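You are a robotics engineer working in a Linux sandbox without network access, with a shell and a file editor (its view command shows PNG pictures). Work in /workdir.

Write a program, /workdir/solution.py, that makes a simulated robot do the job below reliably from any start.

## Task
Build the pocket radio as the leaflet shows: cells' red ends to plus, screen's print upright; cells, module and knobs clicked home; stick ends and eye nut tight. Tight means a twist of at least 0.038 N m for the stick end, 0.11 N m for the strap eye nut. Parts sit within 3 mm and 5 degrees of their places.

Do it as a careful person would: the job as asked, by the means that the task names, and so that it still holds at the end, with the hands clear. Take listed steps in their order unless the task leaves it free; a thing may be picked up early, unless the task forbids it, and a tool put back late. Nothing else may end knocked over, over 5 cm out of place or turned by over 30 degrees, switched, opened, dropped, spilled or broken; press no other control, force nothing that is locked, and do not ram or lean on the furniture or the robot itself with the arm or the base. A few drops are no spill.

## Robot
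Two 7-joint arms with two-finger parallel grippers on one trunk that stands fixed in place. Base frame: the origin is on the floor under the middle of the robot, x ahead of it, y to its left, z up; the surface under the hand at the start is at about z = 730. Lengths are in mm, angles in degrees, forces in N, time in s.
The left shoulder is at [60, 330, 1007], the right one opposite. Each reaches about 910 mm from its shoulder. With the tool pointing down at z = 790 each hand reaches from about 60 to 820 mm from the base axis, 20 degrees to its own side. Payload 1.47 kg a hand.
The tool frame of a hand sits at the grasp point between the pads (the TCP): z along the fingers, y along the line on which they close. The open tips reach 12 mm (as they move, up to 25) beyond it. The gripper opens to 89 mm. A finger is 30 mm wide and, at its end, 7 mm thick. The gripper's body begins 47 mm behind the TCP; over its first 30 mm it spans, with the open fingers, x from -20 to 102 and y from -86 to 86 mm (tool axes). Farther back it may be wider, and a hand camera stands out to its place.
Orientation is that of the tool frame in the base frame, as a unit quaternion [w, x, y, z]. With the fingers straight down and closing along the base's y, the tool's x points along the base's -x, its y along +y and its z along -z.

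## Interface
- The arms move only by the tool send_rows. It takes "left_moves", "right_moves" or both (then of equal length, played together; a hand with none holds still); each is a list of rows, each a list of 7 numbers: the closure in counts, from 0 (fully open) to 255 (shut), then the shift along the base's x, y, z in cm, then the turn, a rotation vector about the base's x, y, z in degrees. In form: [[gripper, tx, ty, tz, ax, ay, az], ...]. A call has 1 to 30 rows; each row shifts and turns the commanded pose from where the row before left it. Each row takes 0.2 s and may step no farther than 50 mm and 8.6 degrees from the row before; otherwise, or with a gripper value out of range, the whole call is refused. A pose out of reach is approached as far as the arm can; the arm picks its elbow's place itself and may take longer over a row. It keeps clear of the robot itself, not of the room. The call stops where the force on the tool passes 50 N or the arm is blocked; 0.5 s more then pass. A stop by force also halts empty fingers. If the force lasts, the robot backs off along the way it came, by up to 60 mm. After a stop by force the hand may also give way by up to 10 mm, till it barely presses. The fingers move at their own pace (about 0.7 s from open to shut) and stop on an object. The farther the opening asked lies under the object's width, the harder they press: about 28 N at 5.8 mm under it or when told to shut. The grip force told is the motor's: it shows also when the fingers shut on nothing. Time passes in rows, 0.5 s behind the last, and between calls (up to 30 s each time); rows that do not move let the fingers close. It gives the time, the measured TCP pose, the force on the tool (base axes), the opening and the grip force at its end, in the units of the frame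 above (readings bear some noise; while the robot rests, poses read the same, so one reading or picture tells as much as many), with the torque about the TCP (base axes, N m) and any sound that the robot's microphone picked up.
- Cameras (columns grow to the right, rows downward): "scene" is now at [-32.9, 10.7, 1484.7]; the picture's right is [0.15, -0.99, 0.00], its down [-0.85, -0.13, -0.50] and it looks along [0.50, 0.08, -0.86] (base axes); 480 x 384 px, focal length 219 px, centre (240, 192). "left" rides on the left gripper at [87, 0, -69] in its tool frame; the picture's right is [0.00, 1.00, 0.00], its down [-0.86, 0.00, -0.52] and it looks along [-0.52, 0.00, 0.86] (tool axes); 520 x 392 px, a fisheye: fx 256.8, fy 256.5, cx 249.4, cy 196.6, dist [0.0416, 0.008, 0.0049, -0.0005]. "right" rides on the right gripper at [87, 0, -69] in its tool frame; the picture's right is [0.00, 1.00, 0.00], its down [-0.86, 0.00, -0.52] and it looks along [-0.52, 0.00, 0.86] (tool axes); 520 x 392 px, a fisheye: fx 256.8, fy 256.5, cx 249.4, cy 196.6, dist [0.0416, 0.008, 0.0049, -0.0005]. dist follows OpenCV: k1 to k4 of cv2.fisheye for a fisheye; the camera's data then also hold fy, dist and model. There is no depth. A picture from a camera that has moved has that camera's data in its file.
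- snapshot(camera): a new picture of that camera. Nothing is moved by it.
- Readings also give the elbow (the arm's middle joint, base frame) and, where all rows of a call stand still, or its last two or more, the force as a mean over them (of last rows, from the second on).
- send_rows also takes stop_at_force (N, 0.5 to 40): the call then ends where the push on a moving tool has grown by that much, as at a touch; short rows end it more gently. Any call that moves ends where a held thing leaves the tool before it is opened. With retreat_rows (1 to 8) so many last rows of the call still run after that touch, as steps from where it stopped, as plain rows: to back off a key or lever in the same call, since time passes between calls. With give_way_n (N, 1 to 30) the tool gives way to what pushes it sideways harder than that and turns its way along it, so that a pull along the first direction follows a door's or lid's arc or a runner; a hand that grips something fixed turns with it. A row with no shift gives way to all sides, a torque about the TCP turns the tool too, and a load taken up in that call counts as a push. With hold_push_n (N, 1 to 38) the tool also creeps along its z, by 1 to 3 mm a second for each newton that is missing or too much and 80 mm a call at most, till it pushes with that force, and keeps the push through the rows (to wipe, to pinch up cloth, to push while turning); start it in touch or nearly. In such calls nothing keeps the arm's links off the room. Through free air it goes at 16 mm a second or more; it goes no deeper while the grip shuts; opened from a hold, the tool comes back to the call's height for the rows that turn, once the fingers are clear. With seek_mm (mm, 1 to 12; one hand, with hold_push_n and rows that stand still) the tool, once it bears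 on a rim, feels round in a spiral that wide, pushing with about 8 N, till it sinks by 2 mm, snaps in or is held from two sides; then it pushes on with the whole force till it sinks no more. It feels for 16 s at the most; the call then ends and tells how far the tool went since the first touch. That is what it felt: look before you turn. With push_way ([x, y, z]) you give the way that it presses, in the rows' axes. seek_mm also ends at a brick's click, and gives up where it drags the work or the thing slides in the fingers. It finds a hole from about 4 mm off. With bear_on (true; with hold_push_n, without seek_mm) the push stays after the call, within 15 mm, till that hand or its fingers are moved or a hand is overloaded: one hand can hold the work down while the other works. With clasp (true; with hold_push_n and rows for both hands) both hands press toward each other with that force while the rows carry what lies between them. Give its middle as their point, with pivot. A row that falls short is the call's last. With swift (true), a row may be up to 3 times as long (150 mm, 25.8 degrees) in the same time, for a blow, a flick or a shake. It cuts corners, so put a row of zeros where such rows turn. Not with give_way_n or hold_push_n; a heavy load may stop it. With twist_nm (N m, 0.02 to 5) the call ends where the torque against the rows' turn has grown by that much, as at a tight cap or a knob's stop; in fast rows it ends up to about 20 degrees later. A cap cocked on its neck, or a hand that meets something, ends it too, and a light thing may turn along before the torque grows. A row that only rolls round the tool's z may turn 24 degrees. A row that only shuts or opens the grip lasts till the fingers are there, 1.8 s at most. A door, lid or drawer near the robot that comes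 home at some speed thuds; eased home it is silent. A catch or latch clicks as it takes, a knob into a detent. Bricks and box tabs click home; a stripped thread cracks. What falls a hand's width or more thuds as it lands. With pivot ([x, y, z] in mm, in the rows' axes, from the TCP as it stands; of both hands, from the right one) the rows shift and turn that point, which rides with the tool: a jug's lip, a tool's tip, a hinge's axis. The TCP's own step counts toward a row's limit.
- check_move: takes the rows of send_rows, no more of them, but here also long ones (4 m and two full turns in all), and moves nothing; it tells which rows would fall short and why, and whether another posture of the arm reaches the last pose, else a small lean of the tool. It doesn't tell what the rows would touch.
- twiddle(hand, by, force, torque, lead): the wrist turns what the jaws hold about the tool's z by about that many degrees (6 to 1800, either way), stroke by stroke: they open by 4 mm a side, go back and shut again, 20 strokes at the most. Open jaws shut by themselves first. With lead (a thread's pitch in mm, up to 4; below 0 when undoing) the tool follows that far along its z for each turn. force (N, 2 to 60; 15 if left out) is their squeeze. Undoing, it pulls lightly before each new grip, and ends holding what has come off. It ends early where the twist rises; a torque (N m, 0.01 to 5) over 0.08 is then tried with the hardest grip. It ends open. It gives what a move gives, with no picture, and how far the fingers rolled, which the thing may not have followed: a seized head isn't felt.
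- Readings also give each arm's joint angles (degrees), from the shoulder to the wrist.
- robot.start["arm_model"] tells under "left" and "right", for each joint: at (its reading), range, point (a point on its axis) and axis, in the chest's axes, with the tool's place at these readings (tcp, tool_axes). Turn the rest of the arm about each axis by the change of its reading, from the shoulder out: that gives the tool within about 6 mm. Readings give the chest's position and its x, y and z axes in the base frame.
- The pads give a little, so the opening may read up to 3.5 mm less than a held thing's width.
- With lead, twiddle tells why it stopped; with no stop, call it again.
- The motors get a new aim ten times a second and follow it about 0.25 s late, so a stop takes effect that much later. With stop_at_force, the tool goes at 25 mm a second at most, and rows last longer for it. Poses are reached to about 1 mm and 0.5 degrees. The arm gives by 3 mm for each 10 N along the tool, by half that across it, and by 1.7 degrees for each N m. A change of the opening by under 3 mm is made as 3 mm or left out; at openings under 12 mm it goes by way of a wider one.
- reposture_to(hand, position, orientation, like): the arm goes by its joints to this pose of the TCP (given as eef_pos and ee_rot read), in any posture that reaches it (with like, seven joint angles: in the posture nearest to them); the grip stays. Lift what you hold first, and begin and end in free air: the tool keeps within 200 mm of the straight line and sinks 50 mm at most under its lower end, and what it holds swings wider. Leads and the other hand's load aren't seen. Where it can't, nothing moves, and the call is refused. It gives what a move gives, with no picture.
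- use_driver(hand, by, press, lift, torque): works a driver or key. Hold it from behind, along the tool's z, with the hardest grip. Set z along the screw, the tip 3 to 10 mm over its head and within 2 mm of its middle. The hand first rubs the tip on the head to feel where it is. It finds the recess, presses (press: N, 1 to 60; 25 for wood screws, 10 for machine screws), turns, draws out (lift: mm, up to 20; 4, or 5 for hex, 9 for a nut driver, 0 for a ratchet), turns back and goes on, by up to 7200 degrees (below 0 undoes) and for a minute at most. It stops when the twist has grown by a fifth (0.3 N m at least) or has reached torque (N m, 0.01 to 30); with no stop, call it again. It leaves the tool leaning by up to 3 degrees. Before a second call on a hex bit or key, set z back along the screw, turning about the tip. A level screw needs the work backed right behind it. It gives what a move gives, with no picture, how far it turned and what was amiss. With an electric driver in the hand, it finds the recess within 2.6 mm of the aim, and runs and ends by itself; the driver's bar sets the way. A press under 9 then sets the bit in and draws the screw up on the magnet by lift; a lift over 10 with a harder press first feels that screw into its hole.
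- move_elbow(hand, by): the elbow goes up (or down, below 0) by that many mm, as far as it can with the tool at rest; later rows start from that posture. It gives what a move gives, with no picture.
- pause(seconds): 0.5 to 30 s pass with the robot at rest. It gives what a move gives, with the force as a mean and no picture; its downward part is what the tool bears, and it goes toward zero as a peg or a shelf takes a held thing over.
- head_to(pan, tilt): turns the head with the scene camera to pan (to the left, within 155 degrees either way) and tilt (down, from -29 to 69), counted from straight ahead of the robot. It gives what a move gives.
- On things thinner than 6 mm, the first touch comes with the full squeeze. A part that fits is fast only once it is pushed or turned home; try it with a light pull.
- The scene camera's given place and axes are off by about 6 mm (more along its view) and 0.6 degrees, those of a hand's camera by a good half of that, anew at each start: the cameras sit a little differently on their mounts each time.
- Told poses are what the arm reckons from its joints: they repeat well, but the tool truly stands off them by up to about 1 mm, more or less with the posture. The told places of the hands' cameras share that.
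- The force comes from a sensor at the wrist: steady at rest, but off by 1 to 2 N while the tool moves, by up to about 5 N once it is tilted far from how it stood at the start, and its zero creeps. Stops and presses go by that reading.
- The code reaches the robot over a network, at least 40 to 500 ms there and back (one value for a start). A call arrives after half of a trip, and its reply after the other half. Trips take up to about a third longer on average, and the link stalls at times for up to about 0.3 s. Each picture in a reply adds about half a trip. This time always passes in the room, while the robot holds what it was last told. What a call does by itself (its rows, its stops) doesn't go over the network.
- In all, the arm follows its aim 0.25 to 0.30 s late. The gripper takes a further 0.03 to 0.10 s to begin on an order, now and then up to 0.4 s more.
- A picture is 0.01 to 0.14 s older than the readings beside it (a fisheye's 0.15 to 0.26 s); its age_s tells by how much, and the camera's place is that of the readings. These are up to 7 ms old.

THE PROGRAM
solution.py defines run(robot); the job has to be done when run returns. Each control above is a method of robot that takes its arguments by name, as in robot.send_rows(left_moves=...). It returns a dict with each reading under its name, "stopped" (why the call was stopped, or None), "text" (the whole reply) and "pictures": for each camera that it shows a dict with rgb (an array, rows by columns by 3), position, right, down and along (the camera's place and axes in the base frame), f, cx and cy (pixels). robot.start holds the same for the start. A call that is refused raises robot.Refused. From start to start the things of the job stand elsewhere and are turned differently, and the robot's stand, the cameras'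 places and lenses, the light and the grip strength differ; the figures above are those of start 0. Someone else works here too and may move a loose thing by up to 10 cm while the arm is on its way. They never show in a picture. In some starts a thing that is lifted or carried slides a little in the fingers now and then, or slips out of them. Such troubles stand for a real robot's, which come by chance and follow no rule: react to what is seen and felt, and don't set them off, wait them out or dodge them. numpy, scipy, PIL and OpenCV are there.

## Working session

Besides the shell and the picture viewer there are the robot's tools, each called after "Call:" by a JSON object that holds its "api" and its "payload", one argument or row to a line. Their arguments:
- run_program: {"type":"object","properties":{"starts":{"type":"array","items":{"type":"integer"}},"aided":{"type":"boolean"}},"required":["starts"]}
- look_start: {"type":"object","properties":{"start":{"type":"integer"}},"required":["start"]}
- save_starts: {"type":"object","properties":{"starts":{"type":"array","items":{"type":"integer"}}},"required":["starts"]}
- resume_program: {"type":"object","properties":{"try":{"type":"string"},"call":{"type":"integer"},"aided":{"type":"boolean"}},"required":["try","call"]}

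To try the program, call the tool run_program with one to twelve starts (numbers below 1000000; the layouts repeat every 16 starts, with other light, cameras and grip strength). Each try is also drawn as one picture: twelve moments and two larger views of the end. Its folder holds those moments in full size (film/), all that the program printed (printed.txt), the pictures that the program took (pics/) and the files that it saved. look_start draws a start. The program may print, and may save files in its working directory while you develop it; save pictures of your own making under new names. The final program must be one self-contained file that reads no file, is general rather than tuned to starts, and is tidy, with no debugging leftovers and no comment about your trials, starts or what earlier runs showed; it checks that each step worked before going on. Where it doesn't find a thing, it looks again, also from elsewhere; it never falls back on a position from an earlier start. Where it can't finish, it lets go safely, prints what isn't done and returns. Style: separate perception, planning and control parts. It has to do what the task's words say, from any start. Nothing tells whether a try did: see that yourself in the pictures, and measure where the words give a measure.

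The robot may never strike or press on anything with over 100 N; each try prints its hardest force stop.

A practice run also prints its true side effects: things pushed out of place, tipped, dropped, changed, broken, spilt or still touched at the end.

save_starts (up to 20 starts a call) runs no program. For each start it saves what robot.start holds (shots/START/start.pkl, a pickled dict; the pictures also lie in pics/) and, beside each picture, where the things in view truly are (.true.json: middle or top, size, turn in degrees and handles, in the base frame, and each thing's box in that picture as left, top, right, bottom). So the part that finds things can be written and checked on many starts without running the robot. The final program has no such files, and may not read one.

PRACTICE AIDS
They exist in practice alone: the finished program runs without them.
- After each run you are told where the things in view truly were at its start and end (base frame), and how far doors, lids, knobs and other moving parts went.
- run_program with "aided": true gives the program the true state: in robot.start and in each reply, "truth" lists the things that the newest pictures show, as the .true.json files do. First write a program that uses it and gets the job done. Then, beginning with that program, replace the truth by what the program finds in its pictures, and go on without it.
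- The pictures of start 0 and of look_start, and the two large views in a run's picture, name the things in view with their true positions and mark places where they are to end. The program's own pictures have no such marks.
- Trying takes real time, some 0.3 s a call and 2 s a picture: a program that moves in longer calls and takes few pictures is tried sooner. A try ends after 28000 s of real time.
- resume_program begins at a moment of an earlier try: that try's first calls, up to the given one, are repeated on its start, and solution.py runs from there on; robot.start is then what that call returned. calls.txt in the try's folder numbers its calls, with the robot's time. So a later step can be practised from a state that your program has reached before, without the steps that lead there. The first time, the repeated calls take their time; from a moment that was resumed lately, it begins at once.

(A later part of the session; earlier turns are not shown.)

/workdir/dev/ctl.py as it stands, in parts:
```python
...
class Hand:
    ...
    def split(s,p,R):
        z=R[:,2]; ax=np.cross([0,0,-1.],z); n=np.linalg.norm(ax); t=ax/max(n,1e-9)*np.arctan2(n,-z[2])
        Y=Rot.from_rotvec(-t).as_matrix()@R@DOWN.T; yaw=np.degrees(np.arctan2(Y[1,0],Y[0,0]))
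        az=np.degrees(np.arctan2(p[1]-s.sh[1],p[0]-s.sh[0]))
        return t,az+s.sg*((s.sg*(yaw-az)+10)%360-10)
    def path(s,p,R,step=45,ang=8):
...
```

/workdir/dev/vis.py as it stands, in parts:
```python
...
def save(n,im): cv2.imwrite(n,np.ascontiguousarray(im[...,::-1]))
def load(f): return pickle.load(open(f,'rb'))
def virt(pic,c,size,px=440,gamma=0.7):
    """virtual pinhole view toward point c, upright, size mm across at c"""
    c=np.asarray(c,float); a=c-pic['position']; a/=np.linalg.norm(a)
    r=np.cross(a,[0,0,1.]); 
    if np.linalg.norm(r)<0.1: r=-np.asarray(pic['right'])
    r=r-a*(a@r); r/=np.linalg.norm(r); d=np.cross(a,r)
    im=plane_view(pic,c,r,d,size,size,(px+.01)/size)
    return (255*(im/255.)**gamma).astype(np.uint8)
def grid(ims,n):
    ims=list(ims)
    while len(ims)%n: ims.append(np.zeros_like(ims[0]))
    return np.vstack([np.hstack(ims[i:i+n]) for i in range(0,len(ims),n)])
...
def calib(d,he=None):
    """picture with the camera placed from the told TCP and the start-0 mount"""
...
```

```bash
cd /workdir && head -32 runs/009*/printed.txt | cut -c1-420
```

```text
   fine 3 [ 0.3 -0.   0.7]
352 l gripped [336.6, 111.4, 769.8] e [0.5, -0.3, 0.6] F [-0.1, 0.6, 0.0] T [-0.08, 0.0, 0.03] w 16.0 27.9 
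hole in tool [-1.55858195e+01  6.63426464e-15  2.45675092e+01]
   refused 0 it found no way there; nothing moved
   fine 3 [-0.6 -0.9 -0.1]
367 l down 2.0 [431.4, 176.5, 766.7] e [0.0, 0.0, 0.0] F [-0.1, -0.3, 0.8] T [0.07, -0.06, 0.02] w 16.0 27.9 {'stopped': "stopped in row 8 (left hand): TOUCH"}
   TRUE ['strap eye nut', [418.0, 163.0, 754.0], 68.0, 7, [741.0, 768.0]]
   TRUE ['strap eye nut', [419.0, 164.0, 753.0], 69.0, 0, [741.0, 765.0]]
   fine 3 [-0.2  0.3 -0.5]
383 l gripped [419.0, 164.0, 768.3] e [0.0, 0.0, -0.6] F [-0.3, 0.2, 0.4] T [-0.02, -0.03, 0.01] w 16.8 28.3 
   fine 3 [-0.1 -0.7 -0.2]
   TRUE ['strap eye nut', [454.0, 25.0, 815.0], 86.0, 1, [803.0, 828.0]]
394 l touch 7.9 [454.6, 24.5, 822.8] e [0.0, 0.0, 0.0] F [-0.1, 0.3, 0.6] T [-0.05, -0.02, 0.02] w 16.0 28.1 {'stopped': "stopped in row 6 (left hand): TOUCH"}
   TRUE ['strap eye nut', [455.0, 25.0, 808.0], 86.0, 1, [795.0, 820.0]]
412 l twiddle {'by': 720, 'force': 15, 'lead': 0.8, 'torque': 0.15} [453.4, 26.4, 827.5] e [0.0, 0.0, 0.0] F [-0.2, 0.2, 0.7] T [-0.02, -0.01, 0.02] w 0.0 21.7 {'stopped': 'the grip shut on nothing', 'fingers rolled': 60.0, 'strokes': 1}
['stops so far: 1, the hardest at 52 N', 'fingers rolled: 60.0', 'strokes: 1', 'stopped: the grip shut on nothing']
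   TRUE ['strap eye nut', [444.0, 38.0, 795.0], 15.0, 89, [784.0, 806.0]]
414 l twiddle {'by': 1800, 'force': 15, 'lead': 0.8, 'torque': 0.15} [453.4, 26.4, 827.5] e [0.0, 0.0, 0.0] F [-0.2, 0.5, 0.6] T [-0.06, -0.02, 0.02] w 0.0 21.5 {'stopped': 'the jaws are shut, and hold nothing'}
['stops so far: 1, the hardest at 52 N', 'fingers rolled: 0.0', 'strokes: 0', 'stopped: the jaws are shut, and hold nothing']
   fine 3 [-0.4  0.4  0.1]
   fine 3 [ 0.   0.9 -0.1]
435 l gripped [271.0, 117.8, 768.9] e [0.0, 0.8, 0.1] F [-0.1, 0.4, 0.8] T [-0.06, 0.0, 0.02] w 16.0 27.8 
   TRUE ['trim knob', [431.0, 71.0, 799.0], 38.0, 1, [793.0, 806.0]]
442 l touch 10.0 [431.6, 71.1, 816.8] e [0.0, 0.0, 0.0] F [0.0, 0.0, 0.7] T [-0.01, 0.01, 0.01] w 16.0 27.7 {'stopped': "stopped in row 4 (left hand): TOUCH"}
   TRUE ['trim knob', [431.0, 71.0, 795.0], 38.0, 1, [789.0, 802.0]]
445 l push6 [432.3, 71.1, 816.8] e [0.0, 0.0, 0.0] F [-0.7, 0.8, 5.4] T [-0.03, -0.07, 0.02] w 16.0 28.2 
  dz 10.0
447 l push12 [432.9, 70.3, 816.6] e [0.0, 0.0, 0.0] F [-1.5, 1.4, 12.2] T [-0.01, -0.1, 0.04] w 16.0 27.6 
  dz 9.8
449 l push20 [434.3, 69.5, 816.7] e [0.0, 0.0, 0.0] F [-3.2, 2.0, 18.9] T [0.04, -0.22, 0.03] w 16.0 28.8 
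  dz 9.9
   TRUE ['trim knob', [435.0, 57.0, 783.0], 17.0, 90, [774.0, 793.0]]
```

```bash
cd /workdir && ls && ls dev runs runs/009_start0 && wc -l dev/*.py solution.py
```

```text
dev
pics
runs
shots
solution.py
start0
dev:
ba.py
base.py
cal_views.pkl
ctl.py
he0.npy
kin.py
vis.py

runs:
002_start1
003_start0
004_start0
005_start0
006_start0
007_start0
008_start0
009_start0

runs/009_start0:
calls.txt
film
film.png
pics
printed.txt
snap_01_left_strap eye nutabove.pkl
snap_02_left_strap eye nutheld.pkl
snap_03_left_strap eye nutdown.pkl
snap_04_left_strap eye nutstood.pkl
snap_05_left_strap eye nutup.pkl
snap_06_left_strap eye nutover.pkl
snap_07_left_strap eye nuttouch.pkl
snap_08_left_tw.pkl
snap_09_left_strap eye nutdone.pkl
snap_10_left_trim knobup.pkl
snap_11_left_trim knobover.pkl
snap_12_left_trim knobtouch.pkl
snap_13_left_trim knobdone.pkl
snap_14_left_stick endabove.pkl
snap_15_left_stick endheld.pkl
snap_16_left_stick enddown.pkl
snap_17_left_stick endstood.pkl
snap_18_left_stick endup.pkl
snap_19_left_stick endover.pkl
snap_20_left_stick endtouch.pkl
snap_21_left_tw.pkl
snap_22_left_stick enddone.pkl
solution.py
   60 dev/ba.py
   37 dev/base.py
  110 dev/ctl.py
   23 dev/kin.py
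   47 dev/vis.py
  148 solution.py
  425 total
```

```bash
cd /workdir && cat dev/vis.py dev/ctl.py dev/kin.py
```

```text
import numpy as np, cv2, pickle, glob
def project(pic,P):
    P=np.asarray(P,float); d=P-np.asarray(pic['position'])
    x=d@np.asarray(pic['right']); y=d@np.asarray(pic['down']); z=d@np.asarray(pic['along'])
    if 'dist' in pic:
        r=np.hypot(x,y)+1e-9; th=np.arctan2(r,z); k=pic['dist']; t2=th*th
        td=th*(1+t2*(k[0]+t2*(k[1]+t2*(k[2]+t2*k[3]))))
        return np.stack([pic['cx']+pic['f']*td*x/r,pic['cy']+pic['fy']*td*y/r],-1)
    return np.stack([pic['cx']+pic['f']*x/z,pic['cy']+pic['f']*y/z],-1)
def plane_view(pic,c,u,v,w,h,s):
    a=(np.arange(int(w*s))-w*s/2+.5)/s; b=(np.arange(int(h*s))-h*s/2+.5)/s
    P=np.asarray(c)+a[None,:,None]*np.asarray(u)+b[:,None,None]*np.asarray(v)
    uv=project(pic,P).astype(np.float32)
    return cv2.remap(pic['rgb'],uv[...,0],uv[...,1],cv2.INTER_CUBIC)
def save(n,im): cv2.imwrite(n,np.ascontiguousarray(im[...,::-1]))
def load(f): return pickle.load(open(f,'rb'))
def virt(pic,c,size,px=440,gamma=0.7):
    """virtual pinhole view toward point c, upright, size mm across at c"""
    c=np.asarray(c,float); a=c-pic['position']; a/=np.linalg.norm(a)
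    r=np.cross(a,[0,0,1.]); 
    if np.linalg.norm(r)<0.1: r=-np.asarray(pic['right'])
    r=r-a*(a@r); r/=np.linalg.norm(r); d=np.cross(a,r)
    im=plane_view(pic,c,r,d,size,size,(px+.01)/size)
    return (255*(im/255.)**gamma).astype(np.uint8)
def grid(ims,n):
    ims=list(ims)
    while len(ims)%n: ims.append(np.zeros_like(ims[0]))
    return np.vstack([np.hstack(ims[i:i+n]) for i in range(0,len(ims),n)])
def gridlines(im,cu,cv,w,h,s,step=10,su=-1,sv=-1):
    """ticks: picture right = su*coordinate, down = sv*coordinate"""
    im=np.ascontiguousarray(im); o=im.copy()
    for k in range(int(np.ceil((cu-w/2)/step)),int((cu+w/2)/step)+1):
        x=int(round((su*(k*step-cu)+w/2)*s-.5)); cv2.line(o,(x,0),(x,im.shape[0]),(0,255,255),1); cv2.putText(im,str(k*step),(x+1,10),0,.35,(255,255,0),1);cv2.putText(o,str(k*step),(x+1,10),0,.35,(255,255,0),1)
    for k in range(int(np.ceil((cv-h/2)/step)),int((cv+h/2)/step)+1):
        y=int(round((sv*(k*step-cv)+h/2)*s-.5)); cv2.line(o,(0,y),(im.shape[1],y),(0,255,255),1); cv2.putText(im,str(k*step),(0,y-1),0,.35,(255,255,0),1);cv2.putText(o,str(k*step),(0,y-1),0,.35,(255,255,0),1)
    return cv2.addWeighted(im,.75,o,.25,0)
def gam(im,g=.6): return (255*(np.clip(im,0,255)/255.)**g).astype(np.uint8)
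from scipy.spatial.transform import Rotation as Rot
def calib(d,he=None):
    """picture with the camera placed from the told TCP and the start-0 mount"""
    he=np.load('dev/he0.npy') if he is None else he
    pic=dict(d['pic']); h=d.get('hand') or ('right' if np.linalg.norm(np.array(d['state']['right_eef_pos'])-pic['position'])<115 and np.linalg.norm(np.array(d['state']['right_eef_pos'])-pic['position'])>107 else 'left')
    x=he[:6] if h=='right' else he[6:]
    Rc=np.array([pic['right'],pic['down'],pic['along']]).T; R=Rc@Rot.from_euler('xyz',[-31.11,0,90],degrees=True).as_matrix().T
    p=np.array(d['state'][h+'_eef_pos']); pic['position']=p+R@(np.array([87.,0,-69])+x[:3]); pic['right'],pic['down'],pic['along']=(Rc@Rot.from_rotvec(np.radians(x[3:])).as_matrix()).T
    pic['tcp']=p; pic['R']=R
    return pic
import numpy as np, pickle, time, json
from scipy.spatial.transform import Rotation as Rot
DOWN = np.array([[-1.,0,0],[0,1,0],[0,0,-1]])
def rz(a): return Rot.from_euler('z',a,degrees=True).as_matrix()
def ry(a): return Rot.from_euler('y',a,degrees=True).as_matrix()
def rx(a): return Rot.from_euler('x',a,degrees=True).as_matrix()
CAM=np.array([87.,0,-69])
def tip(w): return np.interp(w,[0,8,19,33,47,68,89],[24.6,25.2,25.4,24.8,23.3,19,12.1])
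def counts(w): return float(np.clip((88.8-w)/.35,0,255))
N=[0]
ARM={'left': {'at': [46.74, -10.96, -18.24, 113.22, -3.49, 77.2, -150.45], 'range': [[-175.0, 175.0], [-116.0, 118.0], [-175.0, 175.0], [-3.0, 181.0], [-175.0, 175.0], [-95.0, 178.0], [-175.0, 175.0]], 'point': [[60.0, 330.0, 0.0], [60.0, 330.0, 0.0], [21.8, 370.6, 287.7], [67.3, 346.2, 297.1], [375.0, 176.9, 296.8], [375.0, 176.9, 296.8], [441.1, 139.4, 199.9]], 'axis': [[0.0, 0.0, -1.0], [0.7283, 0.6853, 0.0], [0.1303, -0.1385, -0.9818], [0.4811, 0.8746, -0.0595], [-0.8481, 0.4815, 0.2211], [0.4937, 0.8696, -0.0002], [-0.0003, 0.0004, 1.0]], 'slides': [False, False, False, False, False, False, False], 'tcp': [441.2, 139.3, 50.1], 'tool_axes': [[-1.0, 0.0005, -0.0003], [0.0005, 1.0, -0.0004], [0.0003, -0.0004, -1.0]]}, 'right': {'at': [-34.46, 24.08, 51.6, 91.5, -19.43, 73.88, -159.86], 'range': [[-175.0, 175.0], [-116.0, 118.0], [-175.0, 175.0], [-3.0, 181.0], [-175.0, 175.0], [-95.0, 178.0], [-175.0, 175.0]], 'point': [[60.0, -330.0, 0.0], [60.0, -330.0, 0.0], [158.6, -397.7, 267.5], [206.4, -380.6, 254.2], [543.2, -284.4, 229.5], [543.2, -284.4, 229.5], [614.6, -258.2, 132.5]], 'axis': [[0.0, 0.0, 1.0], [0.5659, 0.8245, 0.0], [0.3364, -0.2309, 0.913], [-0.2384, 0.917, 0.3197], [0.9019, 0.3311, -0.2772], [-0.3446, 0.9388, 0.0002], [0.0003, 0.0003, -1.0]], 'slides': [False, False, False, False, False, False, False], 'tcp': [614.6, -258.1, -17.3], 'tool_axes': [[-1.0, -0.0002, -0.0003], [-0.0002, 1.0, 0.0003], [0.0003, 0.0003, -1.0]]}}
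class Arm:
    def __init__(s,m,chest):
        s.q0=np.array(m['at']); s.rng=np.array(m['range']); s.pt=np.array(m['point'])+chest; s.ax=np.array(m['axis']); s.ax/=np.linalg.norm(s.ax,axis=1)[:,None]
        s.tcp=np.array(m['tcp'])+chest; s.R0=np.array(m['tool_axes']).T
    def fk(s,q):
        R=np.eye(3); t=np.zeros(3); P=[]; A=[]
        Rs=Rot.from_rotvec(s.ax*np.radians(q-s.q0)[:,None]).as_matrix()
        for i in range(7):
            P.append(R@s.pt[i]+t); A.append(R@s.ax[i])
            t=t+R@(s.pt[i]-Rs[i]@s.pt[i]); R=R@Rs[i]
        return R@s.tcp+t,R@s.R0,np.array(P),np.array(A)
    def ik(s,p,R,q,qref=None):
        q=np.array(q,float); qref=q.copy() if qref is None else np.array(qref,float)
        for it in range(80):
            p1,R1,P,A=s.fk(q)
            e=np.r_[(p-p1)/300,Rot.from_matrix(R@R1.T).as_rotvec()]
            J=np.r_[np.cross(A,p1-P).T/300,A.T]
            Ji=J.T@np.linalg.inv(J@J.T+1e-3*np.eye(6))
            dq=Ji@e
            if it<60: dq=dq+(np.eye(7)-Ji@J)@np.radians(qref-q)*.2
            dq=np.degrees(dq); dq*=min(1,20/(np.abs(dq).max()+1e-9))
            q=np.clip(q+dq,s.rng[:,0]+3,s.rng[:,1]-3)
        return q,np.linalg.norm(e)
class Hand:
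    def __init__(s,robot,h):
        s.r=robot; s.h=h; s.sg=1 if h=='left' else -1; s.last=robot.start; s.sh=np.array([60,330*s.sg,1007.])
        s.arm=Arm(ARM[h],np.array([0,0,1007.]))
        s.sync(); w=s.last[h+'_grip_width']; s.g=255 if s.last[h+'_gripper_force']>5 else counts(w)
    def __getitem__(s,k): return s.last[s.h+'_'+k]
    def meas(s):
        q=s['ee_rot']; return np.array(s['eef_pos'],float), Rot.from_quat([q[1],q[2],q[3],q[0]]).as_matrix()
    def sync(s): s.p,s.R=s.meas()
    def split(s,p,R):
        z=R[:,2]; ax=np.cross([0,0,-1.],z); n=np.linalg.norm(ax); t=ax/max(n,1e-9)*np.arctan2(n,-z[2])
        Y=Rot.from_rotvec(-t).as_matrix()@R@DOWN.T; yaw=np.degrees(np.arctan2(Y[1,0],Y[0,0]))
        az=np.degrees(np.arctan2(p[1]-s.sh[1],p[0]-s.sh[0]))
        return t,az+s.sg*((s.sg*(yaw-az)+10)%360-10)
    def path(s,p,R,step=45,ang=8):
        t0,y0=s.split(s.p,s.R); t1,y1=s.split(p,R); d=np.array(p)-s.p
        n=int(max(1,np.ceil(np.linalg.norm(d)/step),np.ceil((abs(y1-y0)+np.degrees(np.linalg.norm(t1-t0)))/ang)))
        rows=[]; Rp=s.R
        for k in range(1,n+1):
            f=k/n; Rk=Rot.from_rotvec(t0+(t1-t0)*f).as_matrix()@rz(y0+(y1-y0)*f)@DOWN
            rows.append([s.g,*(d/n/10),*Rot.from_matrix(Rk@Rp.T).as_rotvec(degrees=True)]); Rp=Rk
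        s.p=np.array(p,float); s.R=R
        return rows
    def send(s,rows,**k):
        rows=[[float(x) for x in r] for r in rows]
        for i in range(0,len(rows),30):
            s.last=s.r.send_rows(**{s.h+'_moves':rows[i:i+30]},**k)
            if s.last['stopped'] or 'hold_push_n' in k: s.sync(); break
        return s.last
    def show(s,t):
        p,R=s.meas(); extra={k:v for k,v in s.last.items() if not k.startswith(('left','right','chest','head','clock','text','truth','pictures','arm_model','stopped ','stops so')) and v}
        print(f"{s.last['clock']:.0f} {s.h[0]} {t}",p.tolist(),'e',np.round(p-s.p,1).tolist(),'F',s['wrist_force'],'T',s['wrist_torque'],'w',s['grip_width'],s['gripper_force'],str(extra).replace('the force on the tool changed by as much as was asked; the commanded pose now lies on the row\'s line, as far along as the tool got','TOUCH')[:500] if extra else '')
    def go(s,p,R=None,step=45,**k):
        r=s.send(s.path(p,s.R if R is None else R,step),**k)
        if r['stopped'] and 'stop_at_force' not in k: s.show('go')
        return r
    def travel(s,p,R,z=850):
        s.send(s.path([*s.p[:2],max(z,s.p[2])],s.R)+s.path([*p[:2],max(z,p[2])],R)+s.path(p,R)+[[s.g,0,0,0,0,0,0]])
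        if s.last['stopped'] or np.linalg.norm(s.meas()[0]-s.p)>2: s.show('travel'); print(s['joint angles'])
    def solve(s,p,R):
        t,yaw=s.split(p,R); az=np.degrees(np.arctan2(p[1]-s.sh[1],p[0]-s.sh[0]))
        q=np.array([-s.sg*az,10,0,120,0,50,np.clip(-180+s.sg*(yaw-az),-160,160)]); return s.arm.ik(np.array(p,float),R,q)
    def jump(s,p,R):
        q,e=s.solve(p,R); x,y,z,w=Rot.from_matrix(R).as_quat(); t0=s.last['clock']
        s.last=s.r.reposture_to(hand=s.h,position=[float(v) for v in p],orientation=[w,x,y,z],like=[float(v) for v in q])
        s.p=np.array(p,float); s.R=R
        if np.abs(np.array(s['joint angles'])-q).max()>15: print('   jump',np.round(q).tolist(),round(e,3),'got',s['joint angles'],'e',np.round(s.meas()[0]-s.p,1),np.round(Rot.from_matrix(s.meas()[1]@R.T).as_rotvec(degrees=True),1),s.last['stopped'])
    def fine(s,p,R,tol=.6):
        for i in range(4):
            m,Rm=s.meas()
            if np.abs(m-p).max()<tol and Rot.from_matrix(Rm@R.T).magnitude()<.006: break
            if np.linalg.norm(m-s.p)>1.2 or Rot.from_matrix(Rm@s.R.T).magnitude()>.01: s.sync()
            s.send(s.path(np.array(p)+[0,0,2],R)+s.path(p,R)+[[s.g,0,0,0,0,0,0]])
        if i>1: print('   fine',i,np.round(s.meas()[0]-p,1))
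    def hop(s,p,R,z=870):
        s.sync()
        if s.p[2]<z-5: s.go([*s.p[:2],z])
        for up in (0,30,70,None):
            if up is None: s.go([*p[:2],max(z,p[2])],R); print('   by rows',s['joint angles']); break
            try: s.jump([*p[:2],max(z,p[2])+up],R); break
            except s.r.Refused as e: print('   refused',up,e)
        s.sync(); s.go(p,R); s.fine(p,R)
    def grip(s,w):
        s.g=counts(w); s.send([[s.g,0,0,0,0,0,0]])
    def touch(s,d,f=3):
        s.go(s.p-[0,0,d],step=2,stop_at_force=f)
    def push(s,f,n=8,**k):
        s.send([[s.g,0,0,0,0,0,0]]*n,hold_push_n=f,**k); s.show(f'push{f}')
    def snap(s,tag=''):
        r=s.r.snapshot(camera=s.h); N[0]+=1
        pickle.dump({'pic':r['pictures'][s.h],'truth':r.get('truth'),'hand':s.h,'state':{k:v for k,v in s.last.items() if k not in('pictures','truth')}},open(f'snap_{N[0]:02d}_{s.h}_{tag}.pkl','wb'))
        return r
    def park(s): s.hop(np.array([330,450*s.sg,950.]),rz(120*s.sg)@DOWN)
def tell(r,name,near=None):
    for t in r.get('truth') or []:
        if t['name']==name and (near is None or np.linalg.norm(np.array(t['centre'])[:2]-near[:2])<30): print('   TRUE',[v for k,v in t.items() if k not in('size','box')])
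class Arm:
    def __init__(s,m,chest):
        s.q0=np.array(m['at']); s.rng=np.array(m['range']); s.pt=np.array(m['point'])+chest; s.ax=np.array(m['axis']); s.ax/=np.linalg.norm(s.ax,axis=1)[:,None]
        s.tcp=np.array(m['tcp'])+chest; s.R0=np.array(m['tool_axes']).T
    def fk(s,q):
        R=np.eye(3); t=np.zeros(3); P=[]; A=[]
        Rs=Rot.from_rotvec(s.ax*np.radians(q-s.q0)[:,None]).as_matrix()
        for i in range(7):
            P.append(R@s.pt[i]+t); A.append(R@s.ax[i])
            t=t+R@(s.pt[i]-Rs[i]@s.pt[i]); R=R@Rs[i]
        return R@s.tcp+t,R@s.R0,np.array(P),np.array(A)
    def ik(s,p,R,q,qref=None):
        q=np.array(q,float); qref=q.copy() if qref is None else np.array(qref,float)
        for it in range(80):
            p1,R1,P,A=s.fk(q)
            e=np.r_[(p-p1)/300,Rot.from_matrix(R@R1.T).as_rotvec()]
            J=np.r_[np.cross(A,p1-P).T/300,A.T]
            Ji=J.T@np.linalg.inv(J@J.T+1e-3*np.eye(6))
            dq=Ji@e
            if it<60: dq=dq+(np.eye(7)-Ji@J)@np.radians(qref-q)*.2
            dq=np.degrees(dq); dq*=min(1,20/(np.abs(dq).max()+1e-9))
            q=np.clip(q+dq,s.rng[:,0]+3,s.rng[:,1]-3)
        return q,np.linalg.norm(e)
```

```bash
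cd /workdir && sed -n 108,150p solution.py; cat runs/009_start0/printed.txt; cat dev/ba.py
```

```text
def tell(r,name,near=None):
    for t in r.get('truth') or []:
        if t['name']==name and (near is None or np.linalg.norm(np.array(t['centre'])[:2]-near[:2])<30): print('   TRUE',[v for k,v in t.items() if k not in('size','box')])
def run(robot):
    L=Hand(robot,'left'); C=np.array([443.5,25.5,0]); H=L
    def tw(**k):
        H.last=robot.twiddle(hand=H.h,**k); H.sync(); H.show(f'twiddle {k}'); H.g=counts(H['grip_width'])
        print([l for l in H.last['text'].split('\n') if not l.startswith(('left_','right','chest','head','clock'))])
    def stand(name,c,a,w,length,spot):
        u=rz(a)@[1,0,0.]; R=rz(a+180)@ry(-15)@DOWN
        hole=np.array(c)-u*length/2; hole[2]=741+w/2
        corners=np.array([[10,0,20.3],[-10,0,20.3]])@R.T
        p=hole+u*(1.5+5-(corners@u).min()); p[2]=741+1+5-corners[:,2].min()
        H.g=counts(w+14); H.hop(p+[0,0,35],R); H.snap(name+'above'); H.go(p,stop_at_force=6); H.fine(p,R); H.grip(0); H.show('gripped')
        off=R.T@(hole-p); print('hole in tool',off)
        H.go(p+[0,0,40]); H.snap(name+'held')
        R=rz(45)@ry(68)@DOWN; p=np.array([*spot,741.])-R@off
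        H.hop(p+[0,0,14],R,z=850); H.touch(18,2); H.show('down %.1f'%(H.p[2]-p[2])); tell(H.snap(name+'down'),name,np.array(spot))
        H.grip(w+12); H.sync(); H.go(H.p-R[:,2]*30+[0,0,15]); tell(H.snap(name+'stood'),name,np.array(spot))
    def take(name,c,w,zt,yaw):
        R=rz(yaw)@DOWN; p=np.array([*c,741+zt+tip(w)]); H.g=counts(w+14); H.hop(p+[0,0,30],R); r=H.snap(name+'up')
        t=[t for t in r['truth'] if t['name']==name and np.hypot(*(np.array(t['centre'][:2])-c))<30][0]; p[:2]=t['centre'][:2]
        H.go(p+[0,0,30]); H.go(p,stop_at_force=6); H.fine(p,R); H.grip(0); H.show('gripped')
    def put(name,goal,zfoot,w,zt,yaw,high):
        R=rz(yaw)@DOWN; g=C+[*goal,zfoot+zt+tip(w)]
        H.hop(g+[0,0,high],R,z=880); tell(H.snap(name+'over'),name,g); H.touch(high+4,2); H.show('touch %.1f'%(H.p[2]-g[2])); tell(H.snap(name+'touch'),name,g)
        return g
    def leave(name,g):
        H.grip(30); H.sync(); H.go(H.p+[0,0,35]); tell(H.snap(name+'done'),name,g)
    n='strap eye nut'
    stand(n,[327,114,749],-14,17,24,(420,165)); take(n,(420,165),17,2.5,60); g=put(n,(11,0),787,17,2.5,60,16)
    tw(by=720,force=15,lead=0.8,torque=0.15); tell(H.snap('tw'),n,g)
    tw(by=1800,force=15,lead=0.8,torque=0.15); leave(n,g)
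    n='trim knob'
    take(n,(271,117),16,2.5,60); g=put(n,(-12,46),779,16,2.5,60,14)
    for f in (6,12,20): H.push(f); print('  dz %.1f'%(H.p[2]-g[2]))
    leave(n,g)
    n='stick end'
    stand(n,[273,16,747],21,13,18,(420,165)); take(n,(420,165),13,5,60); g=put(n,(29.5,-44),783,13,5,60,18)
    tw(by=720,force=15,lead=0.7,torque=0.055); tell(H.snap('tw'),n,g)
    tw(by=1800,force=15,lead=0.7,torque=0.055); leave(n,g)
   fine 3 [ 0.3 -0.   0.7]
352 l gripped [336.6, 111.4, 769.8] e [0.5, -0.3, 0.6] F [-0.1, 0.6, 0.0] T [-0.08, 0.0, 0.03] w 16.0 27.9 
hole in tool [-1.55858195e+01  6.63426464e-15  2.45675092e+01]
   refused 0 it found no way there; nothing moved
   fine 3 [-0.6 -0.9 -0.1]
367 l down 2.0 [431.4, 176.5, 766.7] e [0.0, 0.0, 0.0] F [-0.1, -0.3, 0.8] T [0.07, -0.06, 0.02] w 16.0 27.9 {'stopped': "stopped in row 8 (left hand): TOUCH"}
   TRUE ['strap eye nut', [418.0, 163.0, 754.0], 68.0, 7, [741.0, 768.0]]
   TRUE ['strap eye nut', [419.0, 164.0, 753.0], 69.0, 0, [741.0, 765.0]]
   fine 3 [-0.2  0.3 -0.5]
383 l gripped [419.0, 164.0, 768.3] e [0.0, 0.0, -0.6] F [-0.3, 0.2, 0.4] T [-0.02, -0.03, 0.01] w 16.8 28.3 
   fine 3 [-0.1 -0.7 -0.2]
   TRUE ['strap eye nut', [454.0, 25.0, 815.0], 86.0, 1, [803.0, 828.0]]
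394 l touch 7.9 [454.6, 24.5, 822.8] e [0.0, 0.0, 0.0] F [-0.1, 0.3, 0.6] T [-0.05, -0.02, 0.02] w 16.0 28.1 {'stopped': "stopped in row 6 (left hand): TOUCH"}
   TRUE ['strap eye nut', [455.0, 25.0, 808.0], 86.0, 1, [795.0, 820.0]]
412 l twiddle {'by': 720, 'force': 15, 'lead': 0.8, 'torque': 0.15} [453.4, 26.4, 827.5] e [0.0, 0.0, 0.0] F [-0.2, 0.2, 0.7] T [-0.02, -0.01, 0.02] w 0.0 21.7 {'stopped': 'the grip shut on nothing', 'fingers rolled': 60.0, 'strokes': 1}
['stops so far: 1, the hardest at 52 N', 'fingers rolled: 60.0', 'strokes: 1', 'stopped: the grip shut on nothing']
   TRUE ['strap eye nut', [444.0, 38.0, 795.0], 15.0, 89, [784.0, 806.0]]
414 l twiddle {'by': 1800, 'force': 15, 'lead': 0.8, 'torque': 0.15} [453.4, 26.4, 827.5] e [0.0, 0.0, 0.0] F [-0.2, 0.5, 0.6] T [-0.06, -0.02, 0.02] w 0.0 21.5 {'stopped': 'the jaws are shut, and hold nothing'}
['stops so far: 1, the hardest at 52 N', 'fingers rolled: 0.0', 'strokes: 0', 'stopped: the jaws are shut, and hold nothing']
   fine 3 [-0.4  0.4  0.1]
   fine 3 [ 0.   0.9 -0.1]
435 l gripped [271.0, 117.8, 768.9] e [0.0, 0.8, 0.1] F [-0.1, 0.4, 0.8] T [-0.06, 0.0, 0.02] w 16.0 27.8 
   TRUE ['trim knob', [431.0, 71.0, 799.0], 38.0, 1, [793.0, 806.0]]
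442 l touch 10.0 [431.6, 71.1, 816.8] e [0.0, 0.0, 0.0] F [0.0, 0.0, 0.7] T [-0.01, 0.01, 0.01] w 16.0 27.7 {'stopped': "stopped in row 4 (left hand): TOUCH"}
   TRUE ['trim knob', [431.0, 71.0, 795.0], 38.0, 1, [789.0, 802.0]]
445 l push6 [432.3, 71.1, 816.8] e [0.0, 0.0, 0.0] F [-0.7, 0.8, 5.4] T [-0.03, -0.07, 0.02] w 16.0 28.2 
  dz 10.0
447 l push12 [432.9, 70.3, 816.6] e [0.0, 0.0, 0.0] F [-1.5, 1.4, 12.2] T [-0.01, -0.1, 0.04] w 16.0 27.6 
  dz 9.8
449 l push20 [434.3, 69.5, 816.7] e [0.0, 0.0, 0.0] F [-3.2, 2.0, 18.9] T [0.04, -0.22, 0.03] w 16.0 28.8 
  dz 9.9
   TRUE ['trim knob', [435.0, 57.0, 783.0], 17.0, 90, [774.0, 793.0]]
   fine 3 [ 0.8 -1.1  1. ]
   fine 2 [ 0.4 -0.2  0.2]
470 l gripped [285.5, 19.3, 769.4] e [0.9, -1.1, 0.2] F [0.3, -0.8, 3.0] T [-0.06, -0.05, 0.04] w 12.4 28.3 
hole in tool [-1.50681814e+01  1.00000138e-15  2.64993609e+01]
   refused 0 it found no way there; nothing moved
   refused 30 it found no way there; nothing moved
   refused 70 it found no way there; nothing moved
   by rows [7.0, 36.1, -10.9, 103.5, 43.8, 102.6, -156.6]
   fine 3 [ 0.8 -0.2 -0.1]
487 l down 1.5 [433.8, 178.5, 766.4] e [0.0, 0.0, 0.0] F [0.0, -0.1, 1.6] T [0.09, -0.08, 0.04] w 12.4 27.6 {'stopped': "stopped in row 8 (left hand): TOUCH"}
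   TRUE ['stick end', [420.0, 165.0, 750.0], 33.0, 7, [741.0, 760.0]]
   TRUE ['stick end', [420.0, 166.0, 750.0], 36.0, 0, [741.0, 759.0]]
   fine 2 [-0.5  0.3 -0.4]
   fine 3 [-0.1 -0.1  1. ]
506 l gripped [419.9, 165.9, 772.3] e [-0.1, -0.1, 1.0] F [0.1, 0.4, 0.5] T [-0.06, 0.02, 0.02] w 12.4 27.9 
   TRUE ['stick end', [473.0, -18.0, 809.0], 36.0, 0, [800.0, 818.0]]
516 l touch 5.7 [472.7, -18.8, 819.0] e [0.0, 0.0, 0.0] F [-0.2, 0.4, 1.1] T [-0.06, -0.04, 0.03] w 12.4 27.3 {'stopped': "stopped in row 8 (left hand): TOUCH"}
   TRUE ['stick end', [473.0, -19.0, 797.0], 36.0, 0, [788.0, 806.0]]
563 l twiddle {'by': 720, 'force': 15, 'lead': 0.7, 'torque': 0.055} [471.3, -18.0, 818.7] e [0.0, 0.0, 0.0] F [0.0, 0.3, 0.4] T [-0.03, 0.01, 0.02] w 19.1 0.0 {'fingers rolled': 720.0, 'strokes': 6}
['stops so far: 1, the hardest at 52 N', 'fingers rolled: 720.0', 'strokes: 6']
   TRUE ['stick end', [472.0, -18.0, 795.0], 36.0, 0, [786.0, 804.0]]
619 l twiddle {'by': 1800, 'force': 15, 'lead': 0.7, 'torque': 0.055} [471.0, -19.6, 818.8] e [0.0, 0.0, 0.0] F [0.3, 0.4, 0.7] T [-0.05, 0.05, 0.01] w 19.1 0.1 {'stopped': 'the twist at the wrist rose to the torque asked for', 'fingers rolled': 701.0, 'strokes': 7}
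['stops so far: 1, the hardest at 52 N', 'fingers rolled: 701.0', 'strokes: 7', 'stopped: the twist at the wrist rose to the torque asked for']
   TRUE ['stick end', [471.0, -19.0, 794.0], 43.0, 0, [785.0, 803.0]]
import sys; sys.path.insert(0,'dev')
from vis import *; from base import *
from scipy.optimize import least_squares
fs=sorted(glob.glob('runs/005_start0/snap*cal*'))
C=np.array([443,25,744.])
marks={'plusL':(-42.5,26),'plusR':(-42.5,-49),'minusL':(-42.5,52),'minusR':(-42.5,-23),'thr':(29,44.5),'pit':(29,-44.5)}
S=4
def tmpl(kind):
    n=int(20*S); a=(np.arange(n)-n/2+.5)/S; X,Y=np.meshgrid(a,a)
    if kind=='plus': t=((abs(X)<5.6)&(abs(Y)<1.5))|((abs(Y)<5.6)&(abs(X)<1.5)); t=t[14:-14,14:-14]
    else: t=(abs(X)<5.6)&(abs(Y)<1.5); t=t[24:-24,10:-10]
    return cv2.GaussianBlur(t.astype(np.float32),(0,0),1.5)
def sub(r):
    i,j=np.unravel_index(r.argmax(),r.shape); i=np.clip(i,1,r.shape[0]-2); j=np.clip(j,1,r.shape[1]-2)
    di=(r[i-1,j]-r[i+1,j])/(2*(r[i-1,j]-2*r[i,j]+r[i+1,j])); dj=(r[i,j-1]-r[i,j+1])/(2*(r[i,j-1]-2*r[i,j]+r[i,j+1]))
    return i+di-(r.shape[0]-1)/2,j+dj-(r.shape[1]-1)/2,r.max()
obs=[];V=[]
for vi,f in enumerate(fs):
    d=load(f); pic=d['pic']; h='right' if '_right_' in f else 'left'; st=d['state']
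    q=st[h+'_ee_rot']; R=Rot.from_quat([q[1],q[2],q[3],q[0]]).as_matrix(); p=np.array(st[h+'_eef_pos'])
    Rc=np.array([pic['right'],pic['down'],pic['along']]).T
    R=Rc@Rot.from_euler('xyz',[-31.11,0,90],degrees=True).as_matrix().T; pic['told']=pic['position']; pic['position']=p+R@CAM
    V.append((h,pic,p,R,Rc))
    if __name__=="__main__": print(h,np.round(pic["told"]-p-R@CAM,1),end="; ")
    for k,(n,m) in enumerate(marks.items()):
        c=C+[m[0],m[1],0]
        if n[:2] in('pl','mi'):
            im=plane_view(pic,c,[0,-1,0],[-1,0,0],26,26,S).astype(np.float32)
            i,j,s=sub(cv2.matchTemplate(im[...,1].copy(),tmpl(n[:4] if n[0]=='p' else 'minus'),cv2.TM_CCOEFF_NORMED))
        else:
            im=plane_view(pic,c,[0,-1,0],[-1,0,0],46,20,S).astype(np.float32)
            w=(im[...,0]-im[...,2])*(1 if n=='thr' else -1); w=cv2.GaussianBlur(w-np.median(w),(0,0),2); w=np.clip(w-.15*w.max(),0,None)
            t=np.zeros((14*S,40*S),np.float32); hh=(2.4 if n=='thr' else 4); t[int((7-hh)*S):int((7+hh)*S),int(2.25*S):-int(2.25*S)]=1
            i,j,s=sub(cv2.matchTemplate(w,cv2.GaussianBlur(t,(0,0),2),cv2.TM_CCOEFF_NORMED))
        P=c+[-i/S,-j/S,0]
        if np.isfinite(P).all() and s>.6: obs.append((vi,k,project(pic,P),s))
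def camof(vi,x,free):
    h,pic,p,R,Rc=V[vi]; o=0 if h=='right' else 6
    e=x[30+vi*6:36+vi*6]*free
    dR=Rot.from_rotvec(np.radians(e[3:])).as_matrix()
    Rn=dR@Rc@Rot.from_rotvec(np.radians(x[o+3:o+6])).as_matrix()
    q=dict(pic); q['position']=p+e[:3]+dR@(pic['position']-p+R@x[o:o+3]); q['right'],q['down'],q['along']=Rn.T
    oi=24 if h=='right' else 27
    q['f']=pic['f']+x[oi];q['fy']=pic['fy']+x[oi];q['cx']=pic['cx']+x[oi+1];q['cy']=pic['cy']+x[oi+2]
    return q
M0=np.array([C+[m[0],m[1],0] for m in marks.values()])
def res(x,free,intr):
    M=M0.copy(); M[:,:2]+=x[12:24].reshape(6,2); M[:,2]+=x[-1]
    cams=[project(camof(v,x,free),M) for v in range(len(V))]
    r=[(cams[v][k]-uv)/.2 for v,k,uv,s in obs]
    return np.r_[np.ravel(r),x[30:-1]/np.tile([.5,.5,.5,.07,.07,.07],len(V)),x[24:30]/intr]
if __name__=='__main__':
  for free,intr in ((0,.01),(1,.01),(1,3)):
    s=least_squares(res,np.zeros(31+6*len(V)),args=(free,intr),loss='soft_l1'); x=s.x
    r=s.fun[:2*len(obs)]*.2
    print('free',free,intr,'rms px',np.median(abs(r))*1.48,'he',np.round(x[:12],2),'intr',np.round(x[24:30],2),'z',744+x[-1])
    print(np.round(M0[:,:2]+x[12:24].reshape(6,2)-C[:2],2).tolist())
    if free and intr<1:
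        print(np.round(x[30:-1].reshape(-1,6)[:,:3],1).tolist())
        pickle.dump([camof(v,x,1) for v in range(len(V))],open('dev/cal_views.pkl','wb')); np.save('dev/he0.npy',x[:12])
```

```bash
cd /workdir && cat > /tmp/v.py <<'E'
import sys; sys.path.insert(0,'dev')
from vis import *
fs=sorted(glob.glob('runs/009_start0/snap_*.pkl'))
ims=[]
for f in fs[4:13]:
    d=load(f); pic=calib(d)
    c=pic['tcp']+pic['R'][:,2]*25
    im=virt(pic,c,70,420,.7).copy()
    cv2.putText(im,f.split('snap_')[1],(5,15),0,.5,(255,255,0),1)
    ims.append(im)
save('pics/r9a.png',grid(ims,3))
E
python3 /tmp/v.py
```

```text
(no output)
```

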